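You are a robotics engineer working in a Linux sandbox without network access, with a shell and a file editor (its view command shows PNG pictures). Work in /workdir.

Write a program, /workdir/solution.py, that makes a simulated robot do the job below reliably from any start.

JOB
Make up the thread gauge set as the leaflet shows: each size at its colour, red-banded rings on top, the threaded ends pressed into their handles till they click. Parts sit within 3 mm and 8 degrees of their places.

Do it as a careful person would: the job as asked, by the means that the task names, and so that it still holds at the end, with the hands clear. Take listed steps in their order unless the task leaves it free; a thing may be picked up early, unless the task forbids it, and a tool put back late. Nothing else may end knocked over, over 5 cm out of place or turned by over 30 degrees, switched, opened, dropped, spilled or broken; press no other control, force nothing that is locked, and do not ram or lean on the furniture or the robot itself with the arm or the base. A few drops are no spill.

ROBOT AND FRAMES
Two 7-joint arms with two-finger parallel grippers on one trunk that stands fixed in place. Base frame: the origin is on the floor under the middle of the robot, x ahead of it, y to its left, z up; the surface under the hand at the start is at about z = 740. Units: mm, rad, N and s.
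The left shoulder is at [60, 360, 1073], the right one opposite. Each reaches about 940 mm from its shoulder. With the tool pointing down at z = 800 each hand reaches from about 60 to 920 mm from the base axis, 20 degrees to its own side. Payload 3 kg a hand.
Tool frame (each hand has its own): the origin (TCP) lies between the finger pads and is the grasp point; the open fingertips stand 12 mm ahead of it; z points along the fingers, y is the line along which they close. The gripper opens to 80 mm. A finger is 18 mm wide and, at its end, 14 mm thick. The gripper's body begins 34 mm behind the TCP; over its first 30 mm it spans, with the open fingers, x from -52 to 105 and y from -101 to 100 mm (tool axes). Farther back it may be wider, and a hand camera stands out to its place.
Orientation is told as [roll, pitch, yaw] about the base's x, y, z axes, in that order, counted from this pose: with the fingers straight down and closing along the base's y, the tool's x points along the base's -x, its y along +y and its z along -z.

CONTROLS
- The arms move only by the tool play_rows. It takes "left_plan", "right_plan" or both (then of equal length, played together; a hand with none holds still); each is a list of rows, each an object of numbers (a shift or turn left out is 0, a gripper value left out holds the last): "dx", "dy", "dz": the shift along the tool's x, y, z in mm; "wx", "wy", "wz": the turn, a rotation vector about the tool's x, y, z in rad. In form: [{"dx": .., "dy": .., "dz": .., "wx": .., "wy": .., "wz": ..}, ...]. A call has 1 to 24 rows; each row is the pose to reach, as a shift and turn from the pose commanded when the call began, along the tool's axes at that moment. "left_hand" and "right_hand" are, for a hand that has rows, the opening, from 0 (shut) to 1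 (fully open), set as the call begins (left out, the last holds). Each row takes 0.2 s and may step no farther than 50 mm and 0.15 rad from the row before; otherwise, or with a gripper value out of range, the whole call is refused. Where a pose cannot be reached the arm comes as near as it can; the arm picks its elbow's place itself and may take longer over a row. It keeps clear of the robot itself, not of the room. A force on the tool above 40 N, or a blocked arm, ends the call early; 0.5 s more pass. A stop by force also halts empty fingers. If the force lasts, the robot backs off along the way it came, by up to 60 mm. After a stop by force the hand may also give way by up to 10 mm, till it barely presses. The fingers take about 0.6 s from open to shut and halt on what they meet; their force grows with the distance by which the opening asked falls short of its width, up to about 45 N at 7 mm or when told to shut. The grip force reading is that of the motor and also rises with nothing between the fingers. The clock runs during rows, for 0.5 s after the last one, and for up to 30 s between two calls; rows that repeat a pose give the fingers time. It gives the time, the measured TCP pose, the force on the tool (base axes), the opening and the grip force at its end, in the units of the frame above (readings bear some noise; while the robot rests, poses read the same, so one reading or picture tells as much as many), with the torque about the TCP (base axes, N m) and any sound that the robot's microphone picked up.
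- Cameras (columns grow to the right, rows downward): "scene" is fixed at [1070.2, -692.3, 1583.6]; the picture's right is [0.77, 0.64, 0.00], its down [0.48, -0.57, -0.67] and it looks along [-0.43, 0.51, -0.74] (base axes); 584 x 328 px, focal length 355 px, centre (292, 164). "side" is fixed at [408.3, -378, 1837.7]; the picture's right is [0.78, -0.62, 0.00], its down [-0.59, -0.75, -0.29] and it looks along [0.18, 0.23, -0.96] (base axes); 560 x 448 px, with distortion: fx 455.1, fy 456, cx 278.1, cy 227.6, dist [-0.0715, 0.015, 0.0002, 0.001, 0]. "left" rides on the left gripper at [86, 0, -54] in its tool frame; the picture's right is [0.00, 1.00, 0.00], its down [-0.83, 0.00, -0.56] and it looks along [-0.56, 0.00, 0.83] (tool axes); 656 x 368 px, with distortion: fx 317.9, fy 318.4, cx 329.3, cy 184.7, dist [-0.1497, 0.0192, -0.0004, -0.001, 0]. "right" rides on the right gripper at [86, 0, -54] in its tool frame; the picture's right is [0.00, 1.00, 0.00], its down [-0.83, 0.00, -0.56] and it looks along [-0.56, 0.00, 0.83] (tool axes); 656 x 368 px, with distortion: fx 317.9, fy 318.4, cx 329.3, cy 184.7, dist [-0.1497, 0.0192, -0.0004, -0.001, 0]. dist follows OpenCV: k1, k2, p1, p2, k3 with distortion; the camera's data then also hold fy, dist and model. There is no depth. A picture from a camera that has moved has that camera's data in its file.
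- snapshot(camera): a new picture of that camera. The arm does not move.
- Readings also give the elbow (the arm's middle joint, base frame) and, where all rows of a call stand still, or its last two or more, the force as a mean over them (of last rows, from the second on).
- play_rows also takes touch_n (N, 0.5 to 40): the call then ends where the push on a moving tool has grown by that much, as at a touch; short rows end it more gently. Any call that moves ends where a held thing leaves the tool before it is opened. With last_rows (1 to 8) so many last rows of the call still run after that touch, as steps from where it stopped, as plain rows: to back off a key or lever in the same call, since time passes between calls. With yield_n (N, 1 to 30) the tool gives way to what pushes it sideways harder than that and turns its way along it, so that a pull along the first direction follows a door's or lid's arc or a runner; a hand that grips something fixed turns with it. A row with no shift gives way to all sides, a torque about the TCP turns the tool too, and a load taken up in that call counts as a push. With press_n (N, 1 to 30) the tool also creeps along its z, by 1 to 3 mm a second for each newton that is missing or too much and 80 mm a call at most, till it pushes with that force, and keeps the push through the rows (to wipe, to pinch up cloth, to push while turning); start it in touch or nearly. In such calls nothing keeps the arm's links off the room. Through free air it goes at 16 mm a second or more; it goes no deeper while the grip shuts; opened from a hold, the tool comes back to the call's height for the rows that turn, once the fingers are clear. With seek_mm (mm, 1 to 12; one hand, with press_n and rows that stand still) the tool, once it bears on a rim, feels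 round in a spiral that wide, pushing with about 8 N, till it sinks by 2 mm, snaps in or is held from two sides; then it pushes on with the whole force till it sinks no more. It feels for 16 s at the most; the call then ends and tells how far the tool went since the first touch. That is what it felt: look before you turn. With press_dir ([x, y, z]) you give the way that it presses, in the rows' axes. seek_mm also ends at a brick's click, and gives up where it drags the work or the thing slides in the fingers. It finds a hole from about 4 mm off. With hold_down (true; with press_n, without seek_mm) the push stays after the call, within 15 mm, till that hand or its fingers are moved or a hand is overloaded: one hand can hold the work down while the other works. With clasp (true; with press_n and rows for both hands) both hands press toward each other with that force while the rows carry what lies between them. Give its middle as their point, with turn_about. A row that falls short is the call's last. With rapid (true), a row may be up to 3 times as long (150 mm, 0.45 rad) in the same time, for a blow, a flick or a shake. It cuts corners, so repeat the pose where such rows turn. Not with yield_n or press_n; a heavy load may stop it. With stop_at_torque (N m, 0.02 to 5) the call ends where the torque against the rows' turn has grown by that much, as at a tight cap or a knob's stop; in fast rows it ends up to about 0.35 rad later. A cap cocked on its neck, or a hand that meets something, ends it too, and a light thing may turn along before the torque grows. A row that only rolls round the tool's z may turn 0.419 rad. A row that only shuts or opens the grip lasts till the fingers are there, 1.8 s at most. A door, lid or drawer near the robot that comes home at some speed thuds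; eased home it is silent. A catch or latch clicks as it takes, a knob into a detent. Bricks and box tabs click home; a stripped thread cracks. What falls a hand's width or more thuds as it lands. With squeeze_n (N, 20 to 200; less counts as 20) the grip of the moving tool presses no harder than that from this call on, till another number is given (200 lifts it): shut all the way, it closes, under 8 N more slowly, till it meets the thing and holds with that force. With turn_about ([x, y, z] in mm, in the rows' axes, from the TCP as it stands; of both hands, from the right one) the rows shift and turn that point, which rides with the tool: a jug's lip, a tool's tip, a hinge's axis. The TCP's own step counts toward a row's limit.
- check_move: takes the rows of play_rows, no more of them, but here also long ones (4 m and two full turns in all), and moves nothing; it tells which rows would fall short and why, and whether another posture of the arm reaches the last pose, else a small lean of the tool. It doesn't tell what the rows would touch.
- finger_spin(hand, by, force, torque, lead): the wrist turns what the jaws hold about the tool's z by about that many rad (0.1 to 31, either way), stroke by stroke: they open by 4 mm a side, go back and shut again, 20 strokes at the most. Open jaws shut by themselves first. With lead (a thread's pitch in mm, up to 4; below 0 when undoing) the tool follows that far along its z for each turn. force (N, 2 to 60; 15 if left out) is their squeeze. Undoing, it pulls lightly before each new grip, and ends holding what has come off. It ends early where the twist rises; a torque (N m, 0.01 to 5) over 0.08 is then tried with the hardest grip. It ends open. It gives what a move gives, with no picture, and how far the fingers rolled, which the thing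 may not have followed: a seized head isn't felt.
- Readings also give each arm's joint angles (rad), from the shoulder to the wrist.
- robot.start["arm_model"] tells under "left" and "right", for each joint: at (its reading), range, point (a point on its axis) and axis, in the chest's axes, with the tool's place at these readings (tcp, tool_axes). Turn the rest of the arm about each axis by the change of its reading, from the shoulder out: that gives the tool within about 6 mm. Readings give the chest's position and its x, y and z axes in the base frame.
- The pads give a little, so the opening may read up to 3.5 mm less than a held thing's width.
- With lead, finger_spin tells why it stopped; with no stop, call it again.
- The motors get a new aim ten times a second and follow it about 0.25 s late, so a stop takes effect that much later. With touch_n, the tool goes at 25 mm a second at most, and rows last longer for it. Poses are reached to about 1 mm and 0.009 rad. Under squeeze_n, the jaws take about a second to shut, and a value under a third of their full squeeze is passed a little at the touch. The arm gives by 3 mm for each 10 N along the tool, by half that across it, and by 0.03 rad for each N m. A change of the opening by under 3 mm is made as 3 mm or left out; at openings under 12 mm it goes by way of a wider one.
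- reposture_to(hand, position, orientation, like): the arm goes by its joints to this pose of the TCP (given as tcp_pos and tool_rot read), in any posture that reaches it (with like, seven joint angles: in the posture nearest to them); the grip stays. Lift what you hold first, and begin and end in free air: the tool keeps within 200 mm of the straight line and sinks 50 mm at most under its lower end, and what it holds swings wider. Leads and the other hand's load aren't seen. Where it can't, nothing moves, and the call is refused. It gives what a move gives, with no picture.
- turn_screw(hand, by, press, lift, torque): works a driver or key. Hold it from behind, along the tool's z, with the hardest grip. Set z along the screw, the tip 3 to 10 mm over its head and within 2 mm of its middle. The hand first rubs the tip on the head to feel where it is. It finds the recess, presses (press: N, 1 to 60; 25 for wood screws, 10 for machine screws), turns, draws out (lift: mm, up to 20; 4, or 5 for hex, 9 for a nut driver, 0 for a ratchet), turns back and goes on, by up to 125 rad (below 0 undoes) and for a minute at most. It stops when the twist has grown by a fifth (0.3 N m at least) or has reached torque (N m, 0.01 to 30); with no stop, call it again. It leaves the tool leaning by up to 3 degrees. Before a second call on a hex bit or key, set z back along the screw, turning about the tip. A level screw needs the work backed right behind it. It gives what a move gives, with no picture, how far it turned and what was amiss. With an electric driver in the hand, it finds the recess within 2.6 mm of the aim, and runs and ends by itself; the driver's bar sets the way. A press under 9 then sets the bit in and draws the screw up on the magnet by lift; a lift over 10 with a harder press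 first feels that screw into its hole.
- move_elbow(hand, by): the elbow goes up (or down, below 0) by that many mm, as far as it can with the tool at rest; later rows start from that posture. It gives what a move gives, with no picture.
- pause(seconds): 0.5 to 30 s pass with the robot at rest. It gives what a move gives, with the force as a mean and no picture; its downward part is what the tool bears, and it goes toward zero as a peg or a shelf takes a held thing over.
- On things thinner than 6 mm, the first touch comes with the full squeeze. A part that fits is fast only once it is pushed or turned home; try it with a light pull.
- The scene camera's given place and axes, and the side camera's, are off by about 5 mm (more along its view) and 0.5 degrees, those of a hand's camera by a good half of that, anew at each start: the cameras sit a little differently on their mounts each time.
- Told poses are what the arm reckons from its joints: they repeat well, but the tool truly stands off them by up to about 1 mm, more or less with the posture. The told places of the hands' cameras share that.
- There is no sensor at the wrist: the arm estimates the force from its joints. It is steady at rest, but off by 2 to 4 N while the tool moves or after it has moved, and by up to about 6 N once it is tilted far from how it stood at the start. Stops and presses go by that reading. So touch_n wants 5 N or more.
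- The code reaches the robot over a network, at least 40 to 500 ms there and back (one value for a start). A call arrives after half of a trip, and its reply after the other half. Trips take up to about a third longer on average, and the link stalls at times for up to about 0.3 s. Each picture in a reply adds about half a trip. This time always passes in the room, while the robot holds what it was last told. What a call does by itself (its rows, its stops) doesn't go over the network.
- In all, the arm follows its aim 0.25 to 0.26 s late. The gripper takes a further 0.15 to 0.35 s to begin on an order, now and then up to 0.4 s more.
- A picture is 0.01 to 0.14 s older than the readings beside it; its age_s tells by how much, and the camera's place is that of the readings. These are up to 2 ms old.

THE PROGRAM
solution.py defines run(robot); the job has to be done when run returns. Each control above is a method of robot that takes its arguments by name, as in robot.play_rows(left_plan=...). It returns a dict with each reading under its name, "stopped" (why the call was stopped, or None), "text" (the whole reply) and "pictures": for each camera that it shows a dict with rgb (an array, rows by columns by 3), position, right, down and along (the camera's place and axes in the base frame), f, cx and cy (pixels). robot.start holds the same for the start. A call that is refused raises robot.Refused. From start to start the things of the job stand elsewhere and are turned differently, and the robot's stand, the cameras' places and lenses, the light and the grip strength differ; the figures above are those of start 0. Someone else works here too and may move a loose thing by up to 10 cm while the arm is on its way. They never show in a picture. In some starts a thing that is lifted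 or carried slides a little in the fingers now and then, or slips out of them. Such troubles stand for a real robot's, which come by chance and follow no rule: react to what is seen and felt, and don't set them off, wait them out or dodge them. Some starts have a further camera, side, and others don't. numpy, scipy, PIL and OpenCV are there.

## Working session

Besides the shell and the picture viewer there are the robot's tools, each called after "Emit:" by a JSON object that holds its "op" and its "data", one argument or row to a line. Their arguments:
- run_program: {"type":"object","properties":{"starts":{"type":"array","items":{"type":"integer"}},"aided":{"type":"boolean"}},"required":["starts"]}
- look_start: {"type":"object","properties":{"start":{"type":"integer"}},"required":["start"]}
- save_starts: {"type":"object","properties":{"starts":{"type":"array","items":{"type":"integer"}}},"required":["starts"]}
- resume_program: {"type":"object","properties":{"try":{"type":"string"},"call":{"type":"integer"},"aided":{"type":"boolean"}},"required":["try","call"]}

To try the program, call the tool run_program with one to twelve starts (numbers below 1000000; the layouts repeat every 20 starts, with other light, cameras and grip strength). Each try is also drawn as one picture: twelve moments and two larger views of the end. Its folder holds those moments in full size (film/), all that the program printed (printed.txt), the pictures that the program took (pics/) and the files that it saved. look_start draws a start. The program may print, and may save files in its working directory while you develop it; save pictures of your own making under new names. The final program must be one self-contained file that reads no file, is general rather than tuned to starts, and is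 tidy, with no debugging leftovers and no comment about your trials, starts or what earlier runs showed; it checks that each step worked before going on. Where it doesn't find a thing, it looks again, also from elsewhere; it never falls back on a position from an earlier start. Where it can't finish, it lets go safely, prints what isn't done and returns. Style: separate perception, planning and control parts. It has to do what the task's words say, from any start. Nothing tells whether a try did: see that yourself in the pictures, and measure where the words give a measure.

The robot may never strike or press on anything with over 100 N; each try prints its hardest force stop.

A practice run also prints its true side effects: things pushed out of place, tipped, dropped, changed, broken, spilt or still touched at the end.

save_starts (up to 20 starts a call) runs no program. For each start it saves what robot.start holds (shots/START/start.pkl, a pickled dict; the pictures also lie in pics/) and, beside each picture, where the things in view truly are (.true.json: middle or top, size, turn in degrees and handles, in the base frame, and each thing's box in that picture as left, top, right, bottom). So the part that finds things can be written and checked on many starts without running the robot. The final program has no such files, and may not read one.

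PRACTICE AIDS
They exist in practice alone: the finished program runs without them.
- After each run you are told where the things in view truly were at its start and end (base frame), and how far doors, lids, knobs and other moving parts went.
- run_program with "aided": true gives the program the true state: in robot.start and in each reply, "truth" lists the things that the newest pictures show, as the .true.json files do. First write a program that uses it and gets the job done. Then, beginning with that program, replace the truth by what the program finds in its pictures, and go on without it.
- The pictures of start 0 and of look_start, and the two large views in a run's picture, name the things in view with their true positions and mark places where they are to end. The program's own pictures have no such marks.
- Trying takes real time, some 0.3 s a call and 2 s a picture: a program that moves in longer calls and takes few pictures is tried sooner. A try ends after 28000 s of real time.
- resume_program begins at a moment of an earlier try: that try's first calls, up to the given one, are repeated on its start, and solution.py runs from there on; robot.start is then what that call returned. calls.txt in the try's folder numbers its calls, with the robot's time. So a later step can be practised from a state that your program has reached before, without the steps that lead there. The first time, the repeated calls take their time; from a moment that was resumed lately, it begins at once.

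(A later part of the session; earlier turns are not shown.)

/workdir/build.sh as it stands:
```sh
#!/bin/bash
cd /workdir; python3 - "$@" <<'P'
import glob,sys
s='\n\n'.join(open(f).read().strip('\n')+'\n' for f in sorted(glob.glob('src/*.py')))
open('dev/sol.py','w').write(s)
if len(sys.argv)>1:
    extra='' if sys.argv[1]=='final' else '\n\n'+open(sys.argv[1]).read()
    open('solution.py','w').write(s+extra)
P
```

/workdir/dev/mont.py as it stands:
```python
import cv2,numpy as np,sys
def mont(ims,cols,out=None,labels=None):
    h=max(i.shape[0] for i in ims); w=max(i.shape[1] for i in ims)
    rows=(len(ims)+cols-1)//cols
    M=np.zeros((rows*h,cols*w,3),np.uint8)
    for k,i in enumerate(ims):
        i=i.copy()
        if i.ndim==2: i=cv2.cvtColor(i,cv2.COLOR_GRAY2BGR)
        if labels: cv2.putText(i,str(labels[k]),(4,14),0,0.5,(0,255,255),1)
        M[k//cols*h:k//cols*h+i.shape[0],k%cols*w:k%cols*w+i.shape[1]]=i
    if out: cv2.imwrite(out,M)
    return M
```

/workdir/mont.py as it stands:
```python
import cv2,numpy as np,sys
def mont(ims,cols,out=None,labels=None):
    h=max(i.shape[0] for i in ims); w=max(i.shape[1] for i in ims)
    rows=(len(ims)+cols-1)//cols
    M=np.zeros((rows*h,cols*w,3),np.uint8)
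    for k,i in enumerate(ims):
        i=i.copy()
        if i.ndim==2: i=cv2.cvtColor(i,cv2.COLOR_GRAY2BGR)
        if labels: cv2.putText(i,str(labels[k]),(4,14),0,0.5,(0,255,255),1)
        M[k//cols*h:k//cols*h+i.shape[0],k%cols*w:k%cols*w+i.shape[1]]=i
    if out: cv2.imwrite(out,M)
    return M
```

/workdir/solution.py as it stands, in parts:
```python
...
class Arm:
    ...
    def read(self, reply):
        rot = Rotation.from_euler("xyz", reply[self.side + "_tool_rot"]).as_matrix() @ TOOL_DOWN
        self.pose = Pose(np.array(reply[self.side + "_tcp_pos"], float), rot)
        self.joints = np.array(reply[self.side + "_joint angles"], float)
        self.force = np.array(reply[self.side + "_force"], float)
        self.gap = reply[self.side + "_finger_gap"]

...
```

```bash
cd /workdir && cat src/26_search.py src/40_chain.py src/42_terrain.py
```

```text
# ======================================================================================
# Perception: searching for the parts
# ======================================================================================

class Overhead:
    """The colours that some views show on level planes within a window."""

    CELL = 2.0

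    def __init__(self, views, centre, half):
        self.views = views
        self.corner = np.asarray(centre, float)[:2] - half
        self.shape = tuple((2 * np.asarray(half) / self.CELL).astype(int))
        self.cells = np.moveaxis(np.indices(self.shape), 0, -1) * self.CELL + self.corner
        self.levels = {}

    def at(self, z):
        """One map for each colour, on the plane at about this height."""
        z = 4 * round(z / 4)
        if z not in self.levels:
            total = np.zeros((*self.shape, STEEL + 2), np.float32)
            for view in self.views:
                layers = view.plan(view.layers(), np.r_[self.corner, z], [0, self.CELL, 0], [self.CELL, 0, 0], self.shape[::-1])
                away = np.dstack([self.cells - view.eye[:2], np.full(self.shape, z - view.eye[2])]).astype(np.float32)
                ahead = away @ view.camera.rot[:, 2] > 0
                total += layers * (ahead * (4e4 / (away ** 2).sum(2)) ** 2)[..., None]
            self.levels[z] = cv2.split(total[..., :-1] / (total[..., -1:] + 1e-3))
        return self.levels[z]

    def stencils(self, pieces, rot):
        """For each colour of a body seen from above: a kernel that weighs it against its surroundings."""
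        corners = sorted(((piece.vertices() @ rot.T, piece.colour) for piece in pieces), key=lambda item: item[0][:, 2].max())
        radii = (np.max([np.abs(points[:, :2]).max(0) for points, _ in corners], 0) / self.CELL).astype(int) + 4
        colours = np.full(8 * radii + 4, ANY, np.uint8)
        for points, colour in corners:
            spots = (4 * (points[:, :2] / self.CELL + radii) + 1.5)[:, ::-1]
            cv2.fillConvexPoly(colours, cv2.convexHull(spots.round().astype(np.int32)), int(colour))
        kernels = {}
        for colour in np.unique(colours[colours <= STEEL]):
            inside = (colours == colour).astype(np.uint8)
            around = cv2.dilate(inside, cv2.getStructuringElement(cv2.MORPH_ELLIPSE, (21, 21))) - inside
            kernel = (inside / inside.sum() - around / around.sum()) * inside.sum() ** 0.3
            kernels[colour] = cv2.resize(kernel.astype(np.float32), None, fx=0.25, fy=0.25, interpolation=cv2.INTER_AREA)
        full = sum(np.maximum(kernel, 0).sum() for kernel in kernels.values())
        return {colour: kernel / full for colour, kernel in kernels.items()}

    def matches(self, pieces, rots, heights, rise, count):
        """The likeliest poses of a body at these turns and heights; what shows of it is higher by rise."""
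        best, which = np.full(self.shape, -1, np.float32), np.zeros(self.shape, int)
        options = []
        for rot in rots:
            kernels = self.stencils(pieces, rot)
            for height in heights:
                maps = self.at(height + rise)
                score = sum(cv2.filter2D(maps[colour], -1, kernel) for colour, kernel in kernels.items())
                which[score > best] = len(options)
                best = np.maximum(best, score)
                options.append((height, rot))
        peaks = np.argwhere((best == ndimage.maximum_filter(best, 9)) & (best > 0.12))
        peaks = sorted(map(tuple, peaks), key=lambda peak: -best[peak])[:count]
        return [(best[peak], Pose(np.r_[self.cells[peak], options[which[peak]][0]], options[which[peak]][1])) for peak in peaks]


def find_stand(views):
    """The stand's pose, as told by its colour patches, or None."""
    pieces = [piece for piece in stand_pieces() if piece.colour <= PURPLE]
    found = Overhead(views, (560, 0), np.array([400, 500])).matches(pieces, turn_z(np.radians(np.arange(-48, 49, 3))), [0], STAND_Z, 1)
    if not found or found[0][0] < 0.4:
        return None
    pose = align(Body(stand_pieces(), found[0][1]), views, stiffness((20, 20, 1), (1e-3, 1e-3, 0.1)), (8, 6, 4, 3))
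    return Pose(pose.pos, levelled(pose))


def find_leaflet(views, stand):
    """The leaflet, as told by its pale lower edge behind the mat, or None."""
    margin = [slab((0, 14), (-LEAFLET_WIDTH / 2, LEAFLET_WIDTH / 2), 0, 0.02, STEEL)]
    overhead = Overhead(views, stand.world((230, 0, 0)), np.array([150, 380]))
    found = overhead.matches(margin, stand.rot @ turn_z(np.radians(np.arange(-26, 27, 2))), [TABLE_Z + 2], 0, 1)
    if not found:
        return None
    return leaflet_body(align(Body(margin, found[0][1]), views, stiffness((8, 8, 0.5), (1e-3, 1e-3, 0.05)), (6, 4, 3, 2)))


def find_cloths(overhead):
    """A low mound for each large orange patch."""
    mask = (overhead.at(MAT_Z)[ORANGE] > 0.3).astype(np.uint8)
    mounds = []
    for contour in cv2.findContours(cv2.morphologyEx(mask, cv2.MORPH_OPEN, np.ones((3, 3))), cv2.RETR_EXTERNAL, cv2.CHAIN_APPROX_SIMPLE)[0]:
        if cv2.contourArea(contour) * overhead.CELL ** 2 > 4000:
            hull = cv2.approxPolyDP(cv2.convexHull(contour, clockwise=True), 1, True)[:, 0, ::-1] * overhead.CELL + overhead.corner
            middle = (hull.max(0) + hull.min(0)) / 2
            tiers = [Prism((hull - middle) * share, 0, top, DULL) for share, top in ((0.93, 18), (0.87, 30), (0.78, 45))]
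            mounds.append(Body(tiers, Pose(np.r_[middle, TABLE_Z], np.eye(3))))
    return mounds


def lying_rot(azimuth, slope=0.0):
    """A part with its top toward this azimuth, raised by slope, and a handle's flat turned down."""
    azimuth, slope = np.asarray(azimuth, float), np.asarray(slope, float)
    return frame(heading(azimuth) * np.cos(slope)[..., None] + np.sin(slope)[..., None] * UP, UP)


def is_upright(pose):
    return pose.rot[2, 2] > 0.7


def mat_edge(stand, point):
    """How far a point lies beyond the mat's nearest edge, and the way out over that edge."""
    local = stand.local(point)[:2]
    beyond = np.abs(local) - MAT_HALF
    axis = beyond.argmax()
    return beyond[axis], stand.rot[:, axis] * np.sign(local[axis])


def support_heights(stand, point):
    """The heights of what a thing with its middle above this point may rest on."""
    local = stand.local(point)[:2]
    to_block = np.abs(local - np.array(HANDLE_BLOCKS + END_BLOCKS)).max(1).min()
    beyond_stand, beyond_mat = (np.abs(local) - STAND_HALF).max(), mat_edge(stand, point)[0]
    options = {STAND_Z: beyond_stand < 2, BLOCK_FLOOR_Z: to_block < 4, BLOCK_Z: to_block < 14,
               MAT_Z: beyond_stand > 0 and beyond_mat < 6 and to_block > 4, TABLE_Z: beyond_mat > -6}
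    return [height for height, possible in options.items() if possible]


def levelled(pose):
    """The orientation nearest to the pose's in which a part stands or lies level."""
    if is_upright(pose):
        return turn(swing(pose.rot[:, 2], UP)) @ pose.rot
    return lying_rot(np.arctan2(pose.rot[1, 2], pose.rot[0, 2]))


def resting_guesses(part, stand, pose):
    """The ways in which a part seen at about this pose may rest there, each with how firmly it holds."""
    def at(height, rot):
        return Pose(np.r_[pose.pos[:2], height], rot)

    beyond, outward = mat_edge(stand, pose.pos)
    floors, rot = support_heights(stand, pose.pos), levelled(pose)
    radius, half, step = part.width / 2, part.length / 2, MAT_Z - TABLE_Z
    if not is_upright(pose):
        guesses = [(at(floor + radius, rot), stiffness((0.8, 5, 5), (0.3, 0.02, 0.05), rot)) for floor in floors]
        if -6 < beyond < half + 10:
            guesses += [(at(MAT_Z + radius - 4, rot @ turn([0, slope, 0])), stiffness((5, 5, 5), (0.3, 0.3, 0.3))) for slope in (-0.3, 0.3)]
        return guesses
    lean = 0.02 if part.is_ring else 0.05
    guesses = [(at(floor + half, rot), stiffness((5, 5, 0.8), (lean, lean, 0.3))) for floor in floors]
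    if part.is_ring and -5 < beyond < radius + 3:
        tilt = 0.3
        for _ in range(5):
            tilt = np.arctan2(step, max(beyond - 2 * half * np.sin(tilt) + radius * np.cos(tilt), step))
        middle = at(TABLE_Z + radius * np.sin(tilt) + half * np.cos(tilt), turn(tilt * np.cross(UP, outward)))
        guesses.append((middle.shifted(-half * np.sin(tilt) * outward), stiffness((5, 5, 1.5), (0.06, 0.06, 0.3))))
    return guesses


LEAST_SCORE = {"go ring": 0.4, "no-go ring": 0.4, "handle": 0.32, "end": 0.45}


@dataclass
class Sighting:
    part: Part
    pose: Pose
    score: float


def best_views(views, point, count=4):
    """The nearest views that show a point past the fingers."""
    def shows(view):
        ray = unit(point - view.eye)[None]
        return view.shows(point[None])[0] and all(np.isinf(finger.cast(view.eye, ray)[0][0]) for finger in view.fingers)
    return sorted(filter(shows, views), key=lambda view: np.linalg.norm(view.eye - point))[:count]


def dot_share(end, pose, views):
    """From 0 to 1, how clearly the views show a lying end's own colour on its top."""
    spots = pose.world([(x, y, end.length / 2) for x in (0, 0.2 * end.size) for y in (-1.5, 1.5)])
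    total, weight = 0.0, 0.3
    for view in views:
        facing = unit(view.eye - spots[0]) @ pose.rot[:, 2]
        if facing > 0.25:
            total += facing * np.clip(tint(view.colours(view.project(spots)[None]), end.index), 0, 1).mean()
            weight += facing
    return total / weight


def sight(part, guess, held, views, screens, reaches=(6, 4, 2.5, 1.5)):
    """Fits a part to the views, beginning at a guess, and rates the fit."""
    views = best_views(views, guess.pos)
    if part.kind == "end" and not is_upright(guess):
        pose, score = align_end(part, guess, views[:3], held)
        score += 0.15 * dot_share(part, pose, views)
    else:
        pose = align(part.body(guess), views, held, reaches, screens)
        strain = offset(pose, guess) @ held @ offset(pose, guess)
        score = agreement(part.body(pose), views, screens) - 0.01 * max(strain - 6, 0)
    leaning = abs(levelled(pose)[:, 2] @ pose.rot[:, 2]) < np.cos(0.06)
    return Sighting(part, pose, score - (0.015 if part.is_ring else 0.04) * leaning)


def sightings(part, overhead, stand, screens):
    """Where in the overhead's window a part may be, as told by its colour."""
    floors = np.array([TABLE_Z, MAT_Z, STAND_Z])
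    spins = np.radians([0, 15, 30, 45] if part.kind == "handle" else [0])
    found = overhead.matches(part.pieces, turn_z(spins), floors + part.length / 2, part.length / 2, 2)
    if part.kind == "handle":
        found += overhead.matches(part.pieces, lying_rot(np.radians(np.arange(0, 360, 15))), floors + part.width / 2, 0, 2)
    return [sight(part, guess, held, overhead.views, screens)
            for _, pose in found for guess, held in resting_guesses(part, stand, pose)]


def lying_end_sightings(ends, overhead, stand, others):
    """Where in the overhead's window these ends may lie, clear of some other bodies."""
    rots, heights = lying_rot(np.radians(np.arange(0, 180, 15))), np.array([TABLE_Z, MAT_Z, STAND_Z]) + 9
    spots = [pose for _, pose in overhead.matches([column(10, -20, 20, STEEL)], rots, heights, 0, 250)]
    rough = []
    for spot in spots:
        if all(body.clearance(spot.pos + [[0, 0, -12], [0, 0, 0]]).min() > 2 for body in others):
            views = best_views(overhead.views, spot.pos, 1)
            fits = [align_end(end, guess, views, held, 3) for end in ends[::2] for rot in (spot.rot, turn_z(np.pi) @ spot.rot)
                    for guess, held in resting_guesses(end, stand, Pose(spot.pos, rot))[:1]]
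            rough.append(max(fits, key=lambda fit: fit[1]))
    found = []
    for pose, _ in sorted(rough, key=lambda fit: -fit[1])[:4 + len(ends)]:
        for rot in (pose.rot, turn_z(np.pi) @ pose.rot):
            found += [sight(end, guess, held, overhead.views, ()) for end in ends
                      for guess, held in resting_guesses(end, stand, Pose(pose.pos, rot))]
    return found


def share_out(found):
    """Gives each part one of its sightings, so that no two parts get the same place."""
    found = sorted((one for one in found if one.score > LEAST_SCORE[one.part.kind]), key=lambda one: -one.score)
    parts, places, table = list(dict.fromkeys(one.part for one in found)), [], {}
    for one in found:
        near = [i for i, place in enumerate(places) if np.linalg.norm((place - one.pose.pos)[:2]) < 14]
        if not near:
            places.append(one.pose.pos)
        table.setdefault((parts.index(one.part), near[0] if near else len(places) - 1), one)
    scores = np.zeros((len(parts), len(places)))
    for cell, one in table.items():
        scores[cell] = one.score
    return [table[cell] for cell in zip(*linear_sum_assignment(scores, maximize=True)) if cell in table]
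# ======================================================================================
# Planning: reach
# ======================================================================================

class Chain:
    """One arm's kinematics, for judging many tool poses at once."""

    REST = np.array([0.0, 0.1, 0.0, 2.1, 0.0, 0.95, 0.0])
    MARGIN = np.array([0.15, 0.15, 0.15, 0.1, 0.2, 0.15, 0.15])
    LEAST_BEND = 0.62

    def __init__(self, start, side):
        model = start["arm_model"][side]
        chest = Pose(np.array(start["chest position"]), np.array(start["chest axes"]).T)
        self.sign = 1.0 if side == "left" else -1.0
        self.at = np.array(model["at"])
        self.points = chest.world(model["point"])
        self.axes = unit(np.array(model["axis"]) @ chest.rot.T)
        self.tcp = chest.world(model["tcp"])
        self.tool = chest.rot @ np.array(model["tool_axes"]).T
        self.shoulder = self.points[0]
        limits = np.array(model["range"])
        self.low, self.high = limits[:, 0] + self.MARGIN, limits[:, 1] - self.MARGIN
        self.low[3] = self.LEAST_BEND

    def forward(self, joints):
        """Tool positions and orientations, and each joint's point and axis."""
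        rot = np.broadcast_to(np.eye(3), (len(joints), 3, 3))
        shift = np.zeros((len(joints), 3))
        points, axes = [], []
        for j, (point, axis) in enumerate(zip(self.points, self.axes)):
            points.append(rot @ point + shift)
            axes.append(rot @ axis)
            rot = rot @ turn((joints[:, j] - self.at[j])[:, None] * axis)
            shift = points[-1] - rot @ point
        return rot @ self.tcp + shift, rot @ self.tool, np.stack(points, 1), np.stack(axes, 1)

    def forearm(self, joints):
        """Points from the wrist to the elbow."""
        points = self.forward(joints)[2]
        return np.linspace(points[:, 5], points[:, 3], 6, axis=1)

    def bearing(self, pos):
        away = pos - self.shoulder
        return np.arctan2(away[..., 1], away[..., 0])

    def unwound(self, pos, yaw):
        """The yaw, plus or minus whole turns, that lies within the last joint's range."""
        middle = self.bearing(pos) + self.sign * (self.low[6] + self.high[6]) / 2
        return middle + wrap(yaw - middle)

    def solve(self, pos, rot):
        """Elbow-up postures for tool poses, and the strain of each (inf if out of reach)."""
        lean, yaw = lean_and_yaw(rot)
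        yaw = self.unwound(pos, yaw)
        joints = np.tile(self.REST, (len(pos), 1))
        joints[:, 0] = -self.sign * self.bearing(pos)
        joints[:, 6] = self.sign * (yaw - self.bearing(pos))
        for share in np.minimum(np.arange(1, 19) / 7, 1):
            here, there, points, axes = self.forward(joints)
            miss = np.c_[(pos - here) / 300, rotvec_of(oriented(lean * share, yaw) @ there.transpose(0, 2, 1))]
            jacobian = np.concatenate([np.cross(axes, here[:, None] - points) / 300, axes], 2)
            inverse = jacobian @ np.linalg.inv(jacobian.transpose(0, 2, 1) @ jacobian + 5e-4 * np.eye(6))
            comfort = np.clip(joints, self.low + 0.2, self.high - 0.2) - joints
            comfort[:, 2] -= 0.1 * joints[:, 2]
            step = comfort + apply(inverse, miss - np.einsum("nj,nji->ni", comfort, jacobian))
            step /= np.maximum(np.abs(step).max(1, keepdims=True) / 0.4, 1)
            joints = np.clip(joints + step, self.low, self.high)
        reached = np.linalg.norm(miss, axis=1) < 0.004
        room = np.minimum(joints - self.low, self.high - joints)
        strain = 4 * (np.maximum(0.35 - room, 0) ** 2).sum(1) + 0.3 * joints[:, 2] ** 2 + 0.08 * joints[:, 4] ** 2
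        return joints, np.where(reached, strain, np.inf)
# ======================================================================================
# Planning: clearance
# ======================================================================================

def outer_points(pieces, spacings):
    points = np.concatenate([piece.skin(spacing) for piece, spacing in zip(pieces, spacings)])
    return points[Body(pieces, ORIGIN).clearance(points) > -0.1]


ORIGIN = Pose(np.zeros(3), np.eye(3))
NO_LOAD = np.zeros((0, 3))
FINGER_POINTS = outer_points(FINGER, (3.5, 7))
PALM_POINTS = outer_points(PALM, (9, 16, 9, 9, 14, 30, 24, 40))
PALM_POINTS = PALM_POINTS[np.argsort(-PALM_POINTS[:, 2])]


def finger_points(gap):
    return np.concatenate([pose.world(FINGER_POINTS) for pose in finger_frames(ORIGIN, gap).values()])


class Terrain:
    """The height of the topmost thing over each mm of the table, widened by various margins."""

    HALF = np.array([480, 760])
    MARGINS = np.array([0, 1, 2, 3, 5, 8, 12])
    FINGER_COSTS = np.array([np.inf, 14, 5, 1.8, 0.7, 0.2, 0, 0])
    PALM_COSTS = np.array([np.inf, np.inf, np.inf, np.inf, 3, 1.2, 0.4, 0])

    def __init__(self, scene, without=None, extra=()):
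        self.corner = scene.stand.pos[:2].round() - self.HALF
        heights = np.full(2 * self.HALF, TABLE_Z, np.float32)
        for body in [scene.fixture(), *scene.bodies(without), *extra]:
            for piece in body.pieces:
                if piece.high - piece.low > 1:
                    self.raise_over(heights, piece, body.pose)
        self.maps = [heights]
        for margin in self.MARGINS[1:]:
            disc = np.hypot(*np.mgrid[-margin:margin + 1, -margin:margin + 1]) <= margin + 0.3
            self.maps.append(cv2.dilate(heights, disc.astype(np.uint8)))

    def raise_over(self, heights, piece, pose):
        corners = pose.world(piece.vertices())[:, :2] - self.corner
        (x0, y0), (x1, y1) = np.clip([corners.min(0), corners.max(0) + 2], 0, heights.shape).astype(int)
        is_floor = np.ptp(piece.corners, axis=0).min() > 100 and piece.high in (MAT_Z, STAND_Z)
        eyes = np.c_[np.transpose(combinations(np.arange(x0, x1), np.arange(y0, y1))) + self.corner, np.full((x1 - x0) * (y1 - y0), 2e3)]
        tops = 2e3 - piece.depth(pose.local(eyes), -UP[None] @ pose.rot) + (-pose.pos[2] if is_floor else 1.5)
        heights[x0:x1, y0:y1] = np.maximum(heights[x0:x1, y0:y1], tops.reshape(x1 - x0, y1 - y0))

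    def cells(self, points):
        x, y = np.moveaxis(np.clip(points[..., :2] - self.corner + 0.5, 0, 2 * self.HALF - 1).astype(np.int32), -1, 0)
        return x * 2 * self.HALF[1] + y

    def room(self, tools, points, headroom=0.0):
        """For each tool pose, at how many of the margins all these points of the tool are clear."""
        counts = np.zeros(len(tools.pos), int)
        for first in range(0, len(counts), 200):
            batch = tools[first:first + 200]
            places = (points @ batch.rot.transpose(0, 2, 1) + batch.pos[:, None]).astype(np.float32)
            cells, heights = self.cells(places), places[..., 2] - headroom
            for heightmap in self.maps:
                counts[first:first + 200] += (heights > heightmap.ravel()[cells]).all(1)
        return counts

    def finger_cost(self, tools, gaps):
        costs = np.zeros(len(tools.pos))
        for gap in np.unique(gaps):
            chosen = np.broadcast_to(gaps == gap, costs.shape)
            costs[chosen] = self.FINGER_COSTS[self.room(tools[chosen], finger_points(gap))]
        return costs

    def palm_cost(self, tools):
        return self.PALM_COSTS[self.room(tools, PALM_POINTS, 4)]

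    def is_open(self, tools, gap, load=NO_LOAD):
        """Whether the hand, with these points of a load, is well clear at each tool pose."""
        return self.room(tools, np.r_[PALM_POINTS, finger_points(gap), load], 12) == len(self.MARGINS)
```

```bash
cd /workdir && cat src/44_grasps.py src/46_planner.py; cat dev/d.py
```

```text
# ======================================================================================
# Planning: grasps
# ======================================================================================

@dataclass
class Grasps:
    """Tool poses in a part's frame, the part's width between the pads, and how poor each grip is."""

    tools: Pose
    widths: np.ndarray
    costs: np.ndarray

    def __getitem__(self, index):
        return Grasps(self.tools[index], self.widths[index], self.costs[index])

    def __add__(self, other):
        tools = Pose(np.r_[self.tools.pos, other.tools.pos], np.r_[self.tools.rot, other.tools.rot])
        return Grasps(tools, np.r_[self.widths, other.widths], np.r_[self.costs, other.costs])


def across_axis(spins, pitches):
    """Tool orientations that close across a part's axis; at no pitch the tool comes from its top."""
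    return turn_z(spins) @ turn(pitches[:, None] * [0, 1, 0]) @ TOOL_DOWN


def width_across(part, rots):
    if part.kind != "handle":
        return np.full(len(rots), part.width)
    return np.round(2 * (part.pieces[2].corners @ rots[:, :2, 1].T).max(0), 1)


def upright_grasps(part):
    top = part.length / 2
    if part.is_ring:
        spins, pitches, lifts = combinations(np.radians(np.arange(0, 360, 15)), np.radians([0, -12, 12, -24, 24]), [1.5, 3.5])
        heights = fingertip_drop(pitches) + lifts - top
        costs = 2 * np.abs(pitches) + (lifts - 1.5) * 6 / part.length
    else:
        step = 30 if part.kind == "handle" else 15
        spins, pitches, depths = combinations(np.radians(np.arange(0, 360, step)), np.radians([0, -15, 15, -30, 30, -45, 45]), [9, 3])
        heights, costs = top - depths, 1.5 * np.abs(pitches) + 0.1 * (9 - depths)
    rots = across_axis(spins, pitches)
    widths = width_across(part, rots)
    return Grasps(Pose(heights[:, None] * UP, rots), widths, costs + 3 * (widths > part.width + 1))


def seated_low(part, up, rots, spots, lifts, widths):
    """Grasps of a lying part at these spots on its axis, with the fingertips lifted this far off its floor."""
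    tilts = np.arccos(np.clip(-rots[:, :, 2] @ up, -1, 1))
    rises = np.maximum(fingertip_drop(tilts) + lifts - part.width / 2, 0)
    bites = 9.4 * np.cos(tilts) + 9 * np.sin(tilts) - rises
    contacts = np.minimum(18, np.maximum(bites, 0.1) * 2 / np.sin(2 * np.clip(tilts, 0.05, 1.5)))
    costs = 10 / contacts + 1.5 / np.maximum(bites - 1, 0.1) + 0.25 * (lifts < 1)
    grasps = Grasps(Pose(spots[:, None] * UP + rises[:, None] * up, rots), widths, costs)
    return grasps[(bites > 1.5) & ((rises > 0) | (lifts == lifts.max()))]


def lying_grasps(part, pose):
    """Grasps across the thick part of a lying part, at all slants."""
    up = pose.rot[2]
    best, others = (9, (4, 14, -1, 19)) if part.kind == "end" else (20, (28, 10, 0, -9))
    flips, pitches, spots, lifts = combinations([0, 1], np.radians([38, 45, 52, 60, 68, 75, 82, 90, 105, 120, 135]),
                                                (best, *others), [0.4, 1.5, 4.0])
    rots = across_axis(np.arctan2(up[1], up[0]) + np.pi * flips, pitches * (1 - 2 * flips))
    grasps = seated_low(part, up, rots, spots, lifts, width_across(part, rots))
    grasps.costs += 0.004 * (grasps.tools.pos[:, 2] - best) ** 2 * (2 if part.kind == "end" else 0.5)
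    return grasps


def stem_grasps(part, pose):
    """Grasps of a lying part by its narrow end, which only do to shift it."""
    up = pose.rot[2]
    flips, pitches, spots, lifts = combinations([0, 1], np.radians([60, 75, 90, 105, 120]), np.array([3, -1]) - part.length / 2, [0.4, 1.5, 4])
    rots = across_axis(np.arctan2(up[1], up[0]) + np.pi * flips, pitches * (1 - 2 * flips))
    grasps = seated_low(part, up, rots, spots, lifts, np.full(len(rots), part.stem))
    grasps.costs += 1.5 + 0.2 * (3 - part.length / 2 - grasps.tools.pos[:, 2])
    return grasps


def lengthwise_grasps(part, pose):
    """Grasps of a lying part from tip to tip, which only do to shift it."""
    up = unit(pose.rot[2] * [1, 1, 0])
    side = np.cross(UP, up)
    flips, tilts, skews, offsets, lifts = combinations([-1, 1], np.radians([0, -20, 20]), np.radians([0, -9, 9]),
                                                       [0, -3.5, 3.5, -6.5, 6.5], [0.4, 1.5, 5, 12.6])
    rots = turn(skews[:, None] * up) @ turn(tilts[:, None] * UP) @ frame(-up, flips[:, None] * side)
    rises = fingertip_drop(tilts) + lifts - part.width / 2
    widths = np.round(part.length * np.cos(skews) + (part.stem + part.width) / 2 * np.abs(np.sin(skews)), 1)
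    tools = Pose(rises[:, None] * up + offsets[:, None] * side, rots)
    stem_on_pad = ((-part.length / 2 * UP - tools.pos)[:, None] @ rots)[:, 0]
    overlaps = part.stem / 2 - np.maximum(np.abs(stem_on_pad[:, 0]) - 9, stem_on_pad[:, 2] - 9.4)
    costs = 2.5 + 4 / np.clip(overlaps, 0.1, 8) + np.abs(tilts) + 4 * np.abs(skews) + 0.02 * offsets ** 2
    return Grasps(tools, widths, costs)[overlaps > 2.5]


def grasps_of(part, pose):
    if is_upright(pose):
        return upright_grasps(part)
    return lying_grasps(part, pose) + stem_grasps(part, pose) + lengthwise_grasps(part, pose)
# ======================================================================================
# Planning: moving a part, looking, and getting there
# ======================================================================================

@dataclass
class Transfer:
    """One pick and put: the tool's pose in the part's frame, and where the part goes."""

    arm: object
    grasp: Pose
    width: float
    opening: float
    upright: bool
    target: Pose
    to_seat: bool
    cost: float


RELEASE_PLAY = 3.5


def reach_cost(arm, terrain, tools):
    """The strain and the palm's want of room at each tool pose; inf where the arm doesn't get there."""
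    costs = terrain.palm_cost(tools)
    free = np.flatnonzero(np.isfinite(costs))
    if len(free):
        joints, strain = arm.chain.solve(tools.pos[free], tools.rot[free])
        forearm = arm.chain.forearm(joints)
        clear = (forearm[..., 2] - 90 > terrain.maps[-1].ravel()[terrain.cells(forearm)]).all(1)
        costs[free] += np.where(clear, strain, np.inf) + 0.5 * tilt_of(Pose(0, -tools.rot[free])) ** 2
    return costs


def put_costs(arm, grasps, targets, terrain):
    """For each grasp and each target, the cost of putting the part there."""
    which, where = combinations(np.arange(len(grasps.costs)), np.arange(len(targets.pos)))
    tools = targets[where] * grasps.tools[which]
    costs = terrain.finger_cost(tools, grasps.widths[which] + 2 * RELEASE_PLAY)
    free = np.isfinite(costs)
    costs[free] += reach_cost(arm, terrain, tools[free])
    return costs.reshape(len(grasps.costs), len(targets.pos))


class Mover:
    """Plans how one part is taken from where it is, to its seat or else to where it can be taken better."""

    GOOD_ENOUGH, DETOUR = 5.0, 3.0

    def __init__(self, scene, part):
        self.scene, self.part = scene, part
        self.seat = scene.seat_of(part)
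        self.others, self.now = Terrain(scene, part), Terrain(scene)
        self.done = Terrain(scene, part, [part.body(self.seat)])
        self.grasps = grasps_of(part, part.pose)
        self.grasps, self.openings = self.with_finger_room(self.grasps)

    def with_finger_room(self, grasps):
        """The grasps for which the fingers fit in, and how wide they open for each."""
        tools = self.part.pose * grasps.tools
        openings = np.minimum(grasps.widths + 2 * np.array([[8.5], [5.5], [3.5], [2.4]]), 80)
        costs = np.array([self.now.finger_cost(tools, gaps) for gaps in openings])
        closing = self.others.finger_cost(tools, grasps.widths)
        grasps = Grasps(grasps.tools, grasps.widths, grasps.costs + np.maximum(costs.min(0), closing) + self.part.distrust(grasps.tools))
        fits = np.isfinite(grasps.costs)
        return grasps[fits], openings[costs.argmin(0), np.arange(len(fits))][fits]

    def seatings(self, arm, grasps):
        """The part's poses at its seat, and for each grasp the cost of each."""
        spins = np.radians(np.arange(0, 360, 15))
        targets = self.seat * Pose(np.zeros((len(spins), 3)), turn_z(spins))
        askew = (self.part.kind == "handle") * (np.abs(wrap(spins, np.pi / 3)) > 0.01)
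        return targets, put_costs(arm, grasps, targets, self.done) + 1.5 * askew

    def can_seat(self, grasps):
        """Which grasps hold the part squarely and from above its middle."""
        return (np.abs(grasps.tools.rot[:, 2, 1]) < 0.1) & (grasps.tools.rot[:, 2, 2] < -0.1) & (grasps.widths > 0.9 * self.part.width)

    def picks(self, arm, among, count):
        costs = self.grasps.costs[among] + reach_cost(arm, self.now, self.part.pose * self.grasps.tools[among])
        costs += 0.8 * (arm.chain.sign * self.scene.stand.local(self.part.pose.pos)[1] < 0)
        order = np.argsort(costs)[:count]
        order = order[np.isfinite(costs[order])]
        return among[order], costs[order]

    def transfers(self, arm, chosen, targets, costs, to_seat):
        """The cheapest few of a table of costs, by grasp and target."""
        turns = np.linalg.norm(rotvec_of(targets.rot @ self.part.pose.rot.T), axis=1)
        costs = costs + 0.05 * turns
        cells = zip(*np.unravel_index(np.argsort(costs, axis=None)[:40], costs.shape))
        return [Transfer(arm, self.grasps.tools[chosen[i]], self.grasps.widths[chosen[i]], self.openings[chosen[i]],
                         is_upright(self.part.pose), targets[j], to_seat, costs[i, j]) for i, j in cells if np.isfinite(costs[i, j])]

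    def direct(self, arm):
        chosen, costs = self.picks(arm, np.flatnonzero(self.can_seat(self.grasps)), 30 if is_upright(self.part.pose) else 80)
        targets, puts = self.seatings(arm, self.grasps[chosen])
        return self.transfers(arm, chosen, targets, costs[:, None] + puts, True)

    def onward_costs(self, arm, rests):
        """For each resting pose, the cost of taking the part on from there to its seat."""
        grasps = grasps_of(self.part, rests[0])
        grasps = grasps[self.can_seat(grasps)]
        grasps = grasps[np.argsort(grasps.costs)[:90]]
        costs = grasps.costs + self.seatings(arm, grasps)[1].min(1)
        best = np.argsort(costs)[:24]
        return (costs[best, None] + put_costs(arm, grasps[best], rests, self.others)).min(0)

    def aside(self, arm, rests, onward):
        chosen, costs = self.picks(arm, np.arange(len(self.openings)), 20)
        puts = put_costs(arm, self.grasps[chosen], rests, self.others)
        away = np.linalg.norm(rests.pos - self.part.pose.pos, axis=1) / 500
        return self.transfers(arm, chosen, rests, 0.5 * (costs[:, None] + puts) + onward + away + self.DETOUR, False)

    def plans(self, arms, to_seat=True):
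        """Ways to move the part, best first; to its seat only if that is asked for."""
        side = self.scene.stand.local(self.part.pose.pos)[1]
        arms, found = sorted(arms, key=lambda arm: -arm.chain.sign * side), []
        for arm in arms if to_seat else ():
            found += self.direct(arm)
            if any(plan.cost < self.GOOD_ENOUGH for plan in found):
                return sorted(found, key=lambda plan: plan.cost)
        rests = resting_places(self.part, is_upright(self.part.pose), self.others, self.scene.stand)
        onward = np.min([self.onward_costs(arm, rests) for arm in arms], 0) if to_seat else 0.0
        found += [plan for arm in arms for plan in self.aside(arm, rests, onward)]
        return sorted(found, key=lambda plan: plan.cost)


def open_spots(terrain, stand):
    """On either side of the stand, the point of the mat and the point of the table that are farthest from all else."""
    heights, spots = terrain.maps[0][::4, ::4], []
    cells = np.dstack([*(4 * np.indices(heights.shape) + terrain.corner[:, None, None]), heights])
    x, y, _ = np.moveaxis(stand.local(cells), -1, 0)
    for side in (-1, 1):
        usable = (x > -205) & (x < 130) & (side * y > 0) & (side * y < 540)
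        rooms = [4 * ndimage.distance_transform_edt(usable & (np.abs(heights - floor) < 0.1)) for floor in (MAT_Z, TABLE_Z)]
        room = rooms[0] if rooms[0].max() > 50 else np.maximum(*rooms)
        spots.append(cells.reshape(-1, 3)[room.argmax()])
    return spots


def resting_places(part, upright, terrain, stand):
    """Poses in which a part may be set down, on the most open spots."""
    azimuths = np.radians(np.arange(0, 360, 30))
    rots = turn_z(azimuths) if upright else lying_rot(azimuths)
    height = (part.length if upright else part.width) / 2
    return stacked([Pose(spot + height * UP, rot) for spot in open_spots(terrain, stand) for rot in rots])


def laying_down(scene, part, plan, grasp):
    """The plan, changed so that the held part is set down on a free spot, lying if it was taken so."""
    terrain = Terrain(scene, part)
    rests = resting_places(part, plan.upright, terrain, scene.stand)
    grasps = Grasps(stacked([plan.grasp]), np.array([plan.width]), np.zeros(1))
    away = np.linalg.norm(rests.pos - plan.arm.pose.pos, axis=1) / 200
    best = np.argmin(np.minimum(put_costs(plan.arm, grasps, rests, terrain)[0], 99) + away)
    return replace(plan, target=rests[best], to_seat=False)


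def pressing_pose(arm, terrain, point):
    """A pose in which the shut fingers stand on a point, or None."""
    rots = oriented(np.zeros((12, 3)), np.radians(np.arange(0, 360, 30)))
    tools = Pose(np.tile(point + fingertip_drop(0.0) * UP, (12, 1)), rots)
    costs = reach_cost(arm, terrain, tools) + terrain.finger_cost(tools, 0.0) + 0.2 * np.linalg.norm(rotvec_of(rots @ TOOL_DOWN), axis=1)
    return tools[costs.argmin()] if np.isfinite(costs.min()) else None


def viewpoints(arm, terrain, point, distance, pitch=0.3, yaw=0.0):
    """Tool poses, best first, from which the hand's camera is aimed at a point."""
    pitches, yaws, farther = combinations(pitch + np.array([0, -0.15, 0.15, -0.3, -0.5]), yaw + np.array([0, -0.6, 0.6, -1.2, 1.2]), [0, 40, 100])
    rots = turn_z(yaws) @ oriented(pitches[:, None] * [0, 1, 0], np.zeros(len(yaws)))
    tools = Pose(point - apply(rots, CAMERA.pos + (distance + farther[:, None]) * CAMERA.rot[:, 2]), rots)
    costs = reach_cost(arm, terrain, tools) + 2.5 * np.abs(pitches - pitch) + 0.8 * np.abs(yaws - yaw) + farther / 50
    costs[~terrain.is_open(tools, 80)] = np.inf
    return [tools[i] for i in np.argsort(costs) if np.isfinite(costs[i])]


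def hover_over(terrain, tool, gap, least, load=NO_LOAD):
    """The lowest pose, at least this far straight above a tool pose, at which the hand is well clear."""
    lifts = least + np.arange(0, 200, 5.0)
    tools = Pose(tool.pos + lifts[:, None] * UP, np.broadcast_to(tool.rot, (len(lifts), 3, 3)))
    return tools[np.argmax(terrain.is_open(tools, gap, load) | (lifts == lifts[-1]))]


def flight(arm, terrain, goal, gap, load=NO_LOAD):
    """Waypoints to a goal: straight up, across at the least height that is clear, and straight down."""
    start, end = (hover_over(terrain, pose, gap, 0, load) for pose in (arm.pose, goal))
    ups, downs = combinations(*[np.array([0, 25, 55, 90, 130, 180, 240])] * 2)
    for i in np.argsort(ups + downs):
        first, last = start.shifted(ups[i] * UP), end.shifted(downs[i] * UP)
        crossing = arm.route([first, last], 14)[len(arm.route([first], 14)):]
        if terrain.is_open(stacked(crossing), gap, load).all():
            break
    return [first, last, goal]
import sys,pickle; sys.path.insert(0,'/workdir/dev')
import numpy as np, cv2
from mont import mont
def load(s): return pickle.load(open('/workdir/data/s%d.pkl'%s,'rb'))
import types
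exec(open('/workdir/dev/sol.py').read())
np.set_printoptions(precision=2,suppress=True,linewidth=200)
def views_of(D,mounts=None):
    arms={s:types.SimpleNamespace(side=s,mount=mounts[s] if mounts else Pose(np.zeros(3),np.eye(3)),balance=np.ones(3,np.float32)) for s in('left','right')}
    for s,a in arms.items():
        c=np.median([np.median(np.r_[l['pic']['rgb'][335:355,95:125].reshape(-1,3),l['pic']['rgb'][335:355,535:565].reshape(-1,3)],0)/np.median(np.r_[l['pic']['rgb'][335:355,95:125].reshape(-1,3),l['pic']['rgb'][335:355,535:565].reshape(-1,3)],0)[1] for l in D['log'] if l['side']==s],0)
        a.balance=(1/c).astype(np.float32)
    V=[]
    for l in D['log']:
        a=arms[l['side']]; a.pose=Pose(l['pos'],l['rot']); a.gap=l['gap']; v=View(l['pic'],a); v.tag=l['tag']; v.side=l['side']; V.append(v)
    return V
def draw(v,bodies,box=None,zoom=3,screens=()):
    im=np.clip(v.rgb*v.arm.balance,0,255).astype(np.uint8)[...,::-1]
    if box is None: box=(0,0,*v.SIZE)
    x0,y0,x1,y1=[int(b) for b in box]
    M=np.array([[zoom,0,-x0*zoom],[0,zoom,-y0*zoom]],float)
    im=cv2.warpAffine(im,M,(int((x1-x0)*zoom),int((y1-y0)*zoom)),flags=cv2.INTER_CUBIC)
    for b in bodies:
        o=Outline(b,v,[*v.fingers,*screens],2.0)
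        if not len(o.points): continue
        for u,t in zip((o.pixels-[x0,y0])*zoom,o.trust/(1+(o.misses/1.3)**4)): cv2.circle(im,tuple((u*8).round().astype(int)),8,(0,255*t,255*(1-t)),-1,cv2.LINE_AA,3)
    return im
def around(v,p,h=60):
    u=v.project(p); return (u[0]-h,u[1]-h,u[0]+h,u[1]+h)
def grid(im,xs,ys,step=10):
    from cam import grid as g
    return g(np.clip(im,0,255).astype(np.uint8),xs,ys,step)
NUM={'twelve':0,'sixteen':1,'twenty':2,'twenty-four':3,'yellow':0,'green':1,'blue':2,'purple':3}
def kind_of(name):
    if name.split()[0] not in NUM: return None
    return ('handle' if 'handle' in name else 'end' if name.endswith('end') else 'no-go ring' if 'no-go' in name else 'go ring'),NUM[name.split()[0]]
def calibrated(s):
    M=pickle.load(open('/workdir/v/mounts1.pkl','rb'))[s]; D=load(s)
    return D,views_of(D,{k:Pose(*M[k][:2]) for k in M}),Pose(*M['right'][2:])
```

View /workdir/start0/pics/000_side.png

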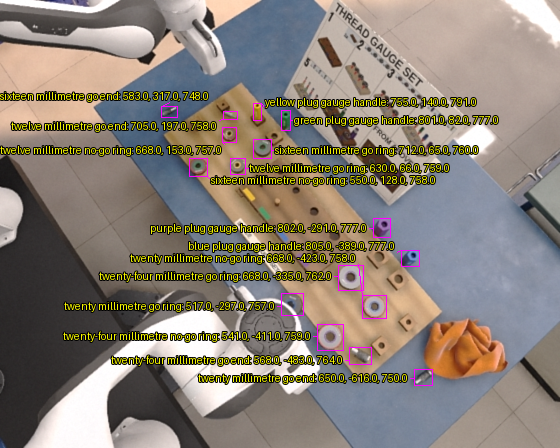

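```bash
cd /workdir && ./build.sh dev/t_log.py && python3 -c "import ast;ast.parse(open('solution.py').read())"
```

```text
(no output)
```

Emit:
{"op": "run_program", "data": {
  "starts": [11,17],
  "aided": true
}}

```text
start 11: the program crashed; ended at 0 s after 0 calls; force stops 0; side effects: none; picture: runs/013_start11/film.png
truly, at the start (base frame, mm): twelve millimetre go ring middle [310.0, 151.0, 747.0], turned 96.0 degrees; twelve millimetre no-go ring middle [428.0, 282.0, 757.0], turned 157.0 degrees; yellow plug gauge handle middle [555.0, 290.0, 791.0], turned -90.0 degrees; sixteen millimetre go ring middle [468.0, 215.0, 760.0], turned -90.0 degrees; sixteen millimetre no-go ring middle [294.0, 252.0, 746.0], turned -16.0 degrees; green plug gauge handle middle [562.0, 132.0, 789.0], turned 114.0 degrees; twenty millimetre go ring middle [288.0, -168.0, 749.0], turned 168.0 degrees; twenty millimetre no-go ring middle [468.0, -273.0, 758.0], turned -90.0 degrees; blue plug gauge handle middle [555.0, -340.0, 764.0], turned 3.0 degrees; twenty-four millimetre go ring middle [468.0, -185.0, 762.0], turned -90.0 degrees; twenty-four millimetre no-go ring middle [350.0, -271.0, 759.0], turned -116.0 degrees; purple plug gauge handle middle [555.0, -190.0, 791.0], turned -90.0 degrees; twelve millimetre go end middle [472.0, 401.0, 758.0], turned -90.0 degrees; sixteen millimetre go end middle [375.0, 364.0, 760.0], turned 4.0 degrees; twenty millimetre go end middle [505.0, -350.0, 775.0], turned -90.0 degrees; twenty-four millimetre go end middle [448.0, -380.0, 764.0], turned -30.0 degrees
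truly, at the end (base frame, mm): twelve millimetre go ring middle [310.0, 151.0, 747.0], turned 96.0 degrees; twelve millimetre no-go ring middle [428.0, 282.0, 757.0], turned 157.0 degrees; yellow plug gauge handle middle [555.0, 290.0, 791.0], turned -90.0 degrees; sixteen millimetre go ring middle [468.0, 215.0, 760.0], turned -90.0 degrees; sixteen millimetre no-go ring middle [294.0, 252.0, 746.0], turned -16.0 degrees; green plug gauge handle middle [562.0, 132.0, 789.0], turned 114.0 degrees; twenty millimetre go ring middle [288.0, -168.0, 749.0], turned 168.0 degrees; twenty millimetre no-go ring middle [468.0, -273.0, 758.0], turned -90.0 degrees; blue plug gauge handle middle [555.0, -340.0, 764.0], turned 3.0 degrees; twenty-four millimetre go ring middle [468.0, -185.0, 762.0], turned -90.0 degrees; twenty-four millimetre no-go ring middle [350.0, -271.0, 759.0], turned -116.0 degrees; purple plug gauge handle middle [555.0, -190.0, 791.0], turned -90.0 degrees; twelve millimetre go end middle [472.0, 401.0, 758.0], turned -90.0 degrees; sixteen millimetre go end middle [375.0, 364.0, 760.0], turned 4.0 degrees; twenty millimetre go end middle [505.0, -350.0, 775.0], turned -90.0 degrees; twenty-four millimetre go end middle [448.0, -380.0, 764.0], turned -30.0 degrees
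Traceback (most recent call last):
  File "solution.py", line 1991, in run
    try: J.run()
         ~~~~~^^
  File "solution.py", line 1906, in run
    if not self.survey():
           ~~~~~~~~~~~^^
  File "solution.py", line 1810, in survey
    views = self.hands.overview(x, pitch)
  File "solution.py", line 1640, in overview
    routes[arm] = arm.route([raised, Pose(np.array([x, 200 * arm.chain.sign, 1150.0]), oriented([0, pitch, 0], 0))], rest=1)
                  ~~~~~~~~~^^^^^^^^^^^^^^^^^^^^^^^^^^^^^^^^^^^^^^^^^^^^^^^^^^^^^^^^^^^^^^^^^^^^^^^^^^^^^^^^^^^^^^^^^^^^^^^^^
  File "solution.py", line 1508, in route
    poses += poses[-1:] * rest * (np.linalg.norm(goal.pos - last.pos) > 1)
             ~~~~~~~~~~~~~~~~~~^~~~~~~~~~~~~~~~~~~~~~~~~~~~~~~~~~~~~~~~~~~
TypeError: can't multiply sequence by non-int of type 'numpy.bool'

start 17: the program crashed; ended at 0 s after 0 calls; force stops 0; side effects: none; picture: runs/013_start17/film.png
truly, at the start (base frame, mm): twelve millimetre go ring middle [386.0, 11.0, 759.0], turned 52.0 degrees; twelve millimetre no-go ring middle [518.0, 153.0, 757.0], turned -90.0 degrees; yellow plug gauge handle middle [605.0, 140.0, 791.0], turned -90.0 degrees; sixteen millimetre go ring middle [518.0, 65.0, 760.0], turned -90.0 degrees; sixteen millimetre no-go ring middle [333.0, 153.0, 746.0], turned -69.0 degrees; green plug gauge handle middle [635.0, 73.0, 789.0], turned 95.0 degrees; twenty millimetre go ring middle [428.0, -389.0, 761.0], turned 74.0 degrees; twenty millimetre no-go ring middle [518.0, -423.0, 758.0], turned -90.0 degrees; blue plug gauge handle middle [570.0, -444.0, 789.0], turned 175.0 degrees; twenty-four millimetre go ring middle [518.0, -335.0, 762.0], turned -90.0 degrees; twenty-four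 millimetre no-go ring middle [341.0, -408.0, 747.0], turned 4.0 degrees; purple plug gauge handle middle [605.0, -340.0, 791.0], turned -90.0 degrees; twelve millimetre go end middle [499.0, 258.0, 758.0], turned -18.0 degrees; sixteen millimetre go end middle [392.0, 235.0, 760.0], turned -94.0 degrees; twenty millimetre go end middle [467.0, -607.0, 750.0], turned -100.0 degrees; twenty-four millimetre go end middle [403.0, -535.0, 764.0], turned 6.0 degrees
truly, at the end (base frame, mm): twelve millimetre go ring middle [386.0, 11.0, 759.0], turned 52.0 degrees; twelve millimetre no-go ring middle [518.0, 153.0, 757.0], turned -90.0 degrees; yellow plug gauge handle middle [605.0, 140.0, 791.0], turned -90.0 degrees; sixteen millimetre go ring middle [518.0, 65.0, 760.0], turned -90.0 degrees; sixteen millimetre no-go ring middle [333.0, 153.0, 746.0], turned -69.0 degrees; green plug gauge handle middle [635.0, 73.0, 789.0], turned 95.0 degrees; twenty millimetre go ring middle [428.0, -389.0, 761.0], turned 74.0 degrees; twenty millimetre no-go ring middle [518.0, -423.0, 758.0], turned -90.0 degrees; blue plug gauge handle middle [570.0, -444.0, 789.0], turned 175.0 degrees; twenty-four millimetre go ring middle [518.0, -335.0, 762.0], turned -90.0 degrees; twenty-four millimetre no-go ring middle [341.0, -408.0, 747.0], turned 4.0 degrees; purple plug gauge handle middle [605.0, -340.0, 791.0], turned -90.0 degrees; twelve millimetre go end middle [499.0, 258.0, 758.0], turned -18.0 degrees; sixteen millimetre go end middle [392.0, 235.0, 760.0], turned -94.0 degrees; twenty millimetre go end middle [467.0, -607.0, 750.0], turned -100.0 degrees; twenty-four millimetre go end middle [403.0, -535.0, 764.0], turned 6.0 degrees
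Traceback (most recent call last):
  File "solution.py", line 1991, in run
    try: J.run()
         ~~~~~^^
  File "solution.py", line 1906, in run
    if not self.survey():
           ~~~~~~~~~~~^^
  File "solution.py", line 1810, in survey
    views = self.hands.overview(x, pitch)
  File "solution.py", line 1640, in overview
    routes[arm] = arm.route([raised, Pose(np.array([x, 200 * arm.chain.sign, 1150.0]), oriented([0, pitch, 0], 0))], rest=1)
                  ~~~~~~~~~^^^^^^^^^^^^^^^^^^^^^^^^^^^^^^^^^^^^^^^^^^^^^^^^^^^^^^^^^^^^^^^^^^^^^^^^^^^^^^^^^^^^^^^^^^^^^^^^^
  File "solution.py", line 1508, in route
    poses += poses[-1:] * rest * (np.linalg.norm(goal.pos - last.pos) > 1)
             ~~~~~~~~~~~~~~~~~~^~~~~~~~~~~~~~~~~~~~~~~~~~~~~~~~~~~~~~~~~~~
TypeError: can't multiply sequence by non-int of type 'numpy.bool'
```

```bash
cd /workdir && python3 - <<'P'
import re
p='src/60_arm.py'; s=open(p).read()
s=s.replace("poses += poses[-1:] * rest * (np.linalg.norm(goal.pos - last.pos) > 1)","if np.linalg.norm(goal.pos - last.pos) > 1:\n                poses += poses[-1:] * rest")
open(p,'w').write(s)
P
./build.sh dev/t_log.py
```

```text
(no output)
```

Emit:
{"op": "run_program", "data": {
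  "starts": [11],
  "aided": true
}}

```text
start 11: the program ran to its end; ended at 736 s after 384 calls; force stops 0; side effects: none; picture: runs/014_start11/film.png
truly, at the start (base frame, mm): twelve millimetre go ring middle [310.0, 151.0, 747.0], turned 96.0 degrees; twelve millimetre no-go ring middle [428.0, 282.0, 757.0], turned 157.0 degrees; yellow plug gauge handle middle [555.0, 290.0, 791.0], turned -90.0 degrees; sixteen millimetre go ring middle [468.0, 215.0, 760.0], turned -90.0 degrees; sixteen millimetre no-go ring middle [294.0, 252.0, 746.0], turned -16.0 degrees; green plug gauge handle middle [562.0, 132.0, 789.0], turned 114.0 degrees; twenty millimetre go ring middle [288.0, -168.0, 749.0], turned 168.0 degrees; twenty millimetre no-go ring middle [468.0, -273.0, 758.0], turned -90.0 degrees; blue plug gauge handle middle [555.0, -340.0, 764.0], turned 3.0 degrees; twenty-four millimetre go ring middle [468.0, -185.0, 762.0], turned -90.0 degrees; twenty-four millimetre no-go ring middle [350.0, -271.0, 759.0], turned -116.0 degrees; purple plug gauge handle middle [555.0, -190.0, 791.0], turned -90.0 degrees; twelve millimetre go end middle [472.0, 401.0, 758.0], turned -90.0 degrees; sixteen millimetre go end middle [375.0, 364.0, 760.0], turned 4.0 degrees; twenty millimetre go end middle [505.0, -350.0, 775.0], turned -90.0 degrees; twenty-four millimetre go end middle [448.0, -380.0, 764.0], turned -30.0 degrees
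truly, at the end (base frame, mm): twelve millimetre go ring middle [443.0, 127.0, 785.0], turned 93.0 degrees; twelve millimetre no-go ring middle [443.0, 127.0, 797.0], turned 156.0 degrees; yellow plug gauge handle middle [503.0, 128.0, 800.0], turned -90.0 degrees; sixteen millimetre go ring middle [443.0, 64.0, 786.0], turned -90.0 degrees; sixteen millimetre no-go ring middle [443.0, 65.0, 800.0], turned -15.0 degrees; green plug gauge handle middle [503.0, 65.0, 800.0], turned 90.0 degrees; twenty millimetre go ring middle [443.0, -7.0, 787.0], turned 167.0 degrees; twenty millimetre no-go ring middle [443.0, -7.0, 802.0], turned -93.0 degrees; blue plug gauge handle middle [503.0, -7.0, 800.0], turned -91.0 degrees; twenty-four millimetre go ring middle [443.0, -84.0, 788.0], turned -90.0 degrees; twenty-four millimetre no-go ring middle [443.0, -84.0, 805.0], turned -114.0 degrees; purple plug gauge handle middle [503.0, -84.0, 800.0], turned -90.0 degrees; twelve millimetre go end middle [503.0, 128.0, 842.0], turned 48.0 degrees; sixteen millimetre go end middle [503.0, 65.0, 844.0], turned 26.0 degrees; twenty millimetre go end middle [503.0, -7.0, 844.0], turned -85.0 degrees; twenty-four millimetre go end middle [503.0, -84.0, 845.0], turned 33.0 degrees
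The set is made up.
```

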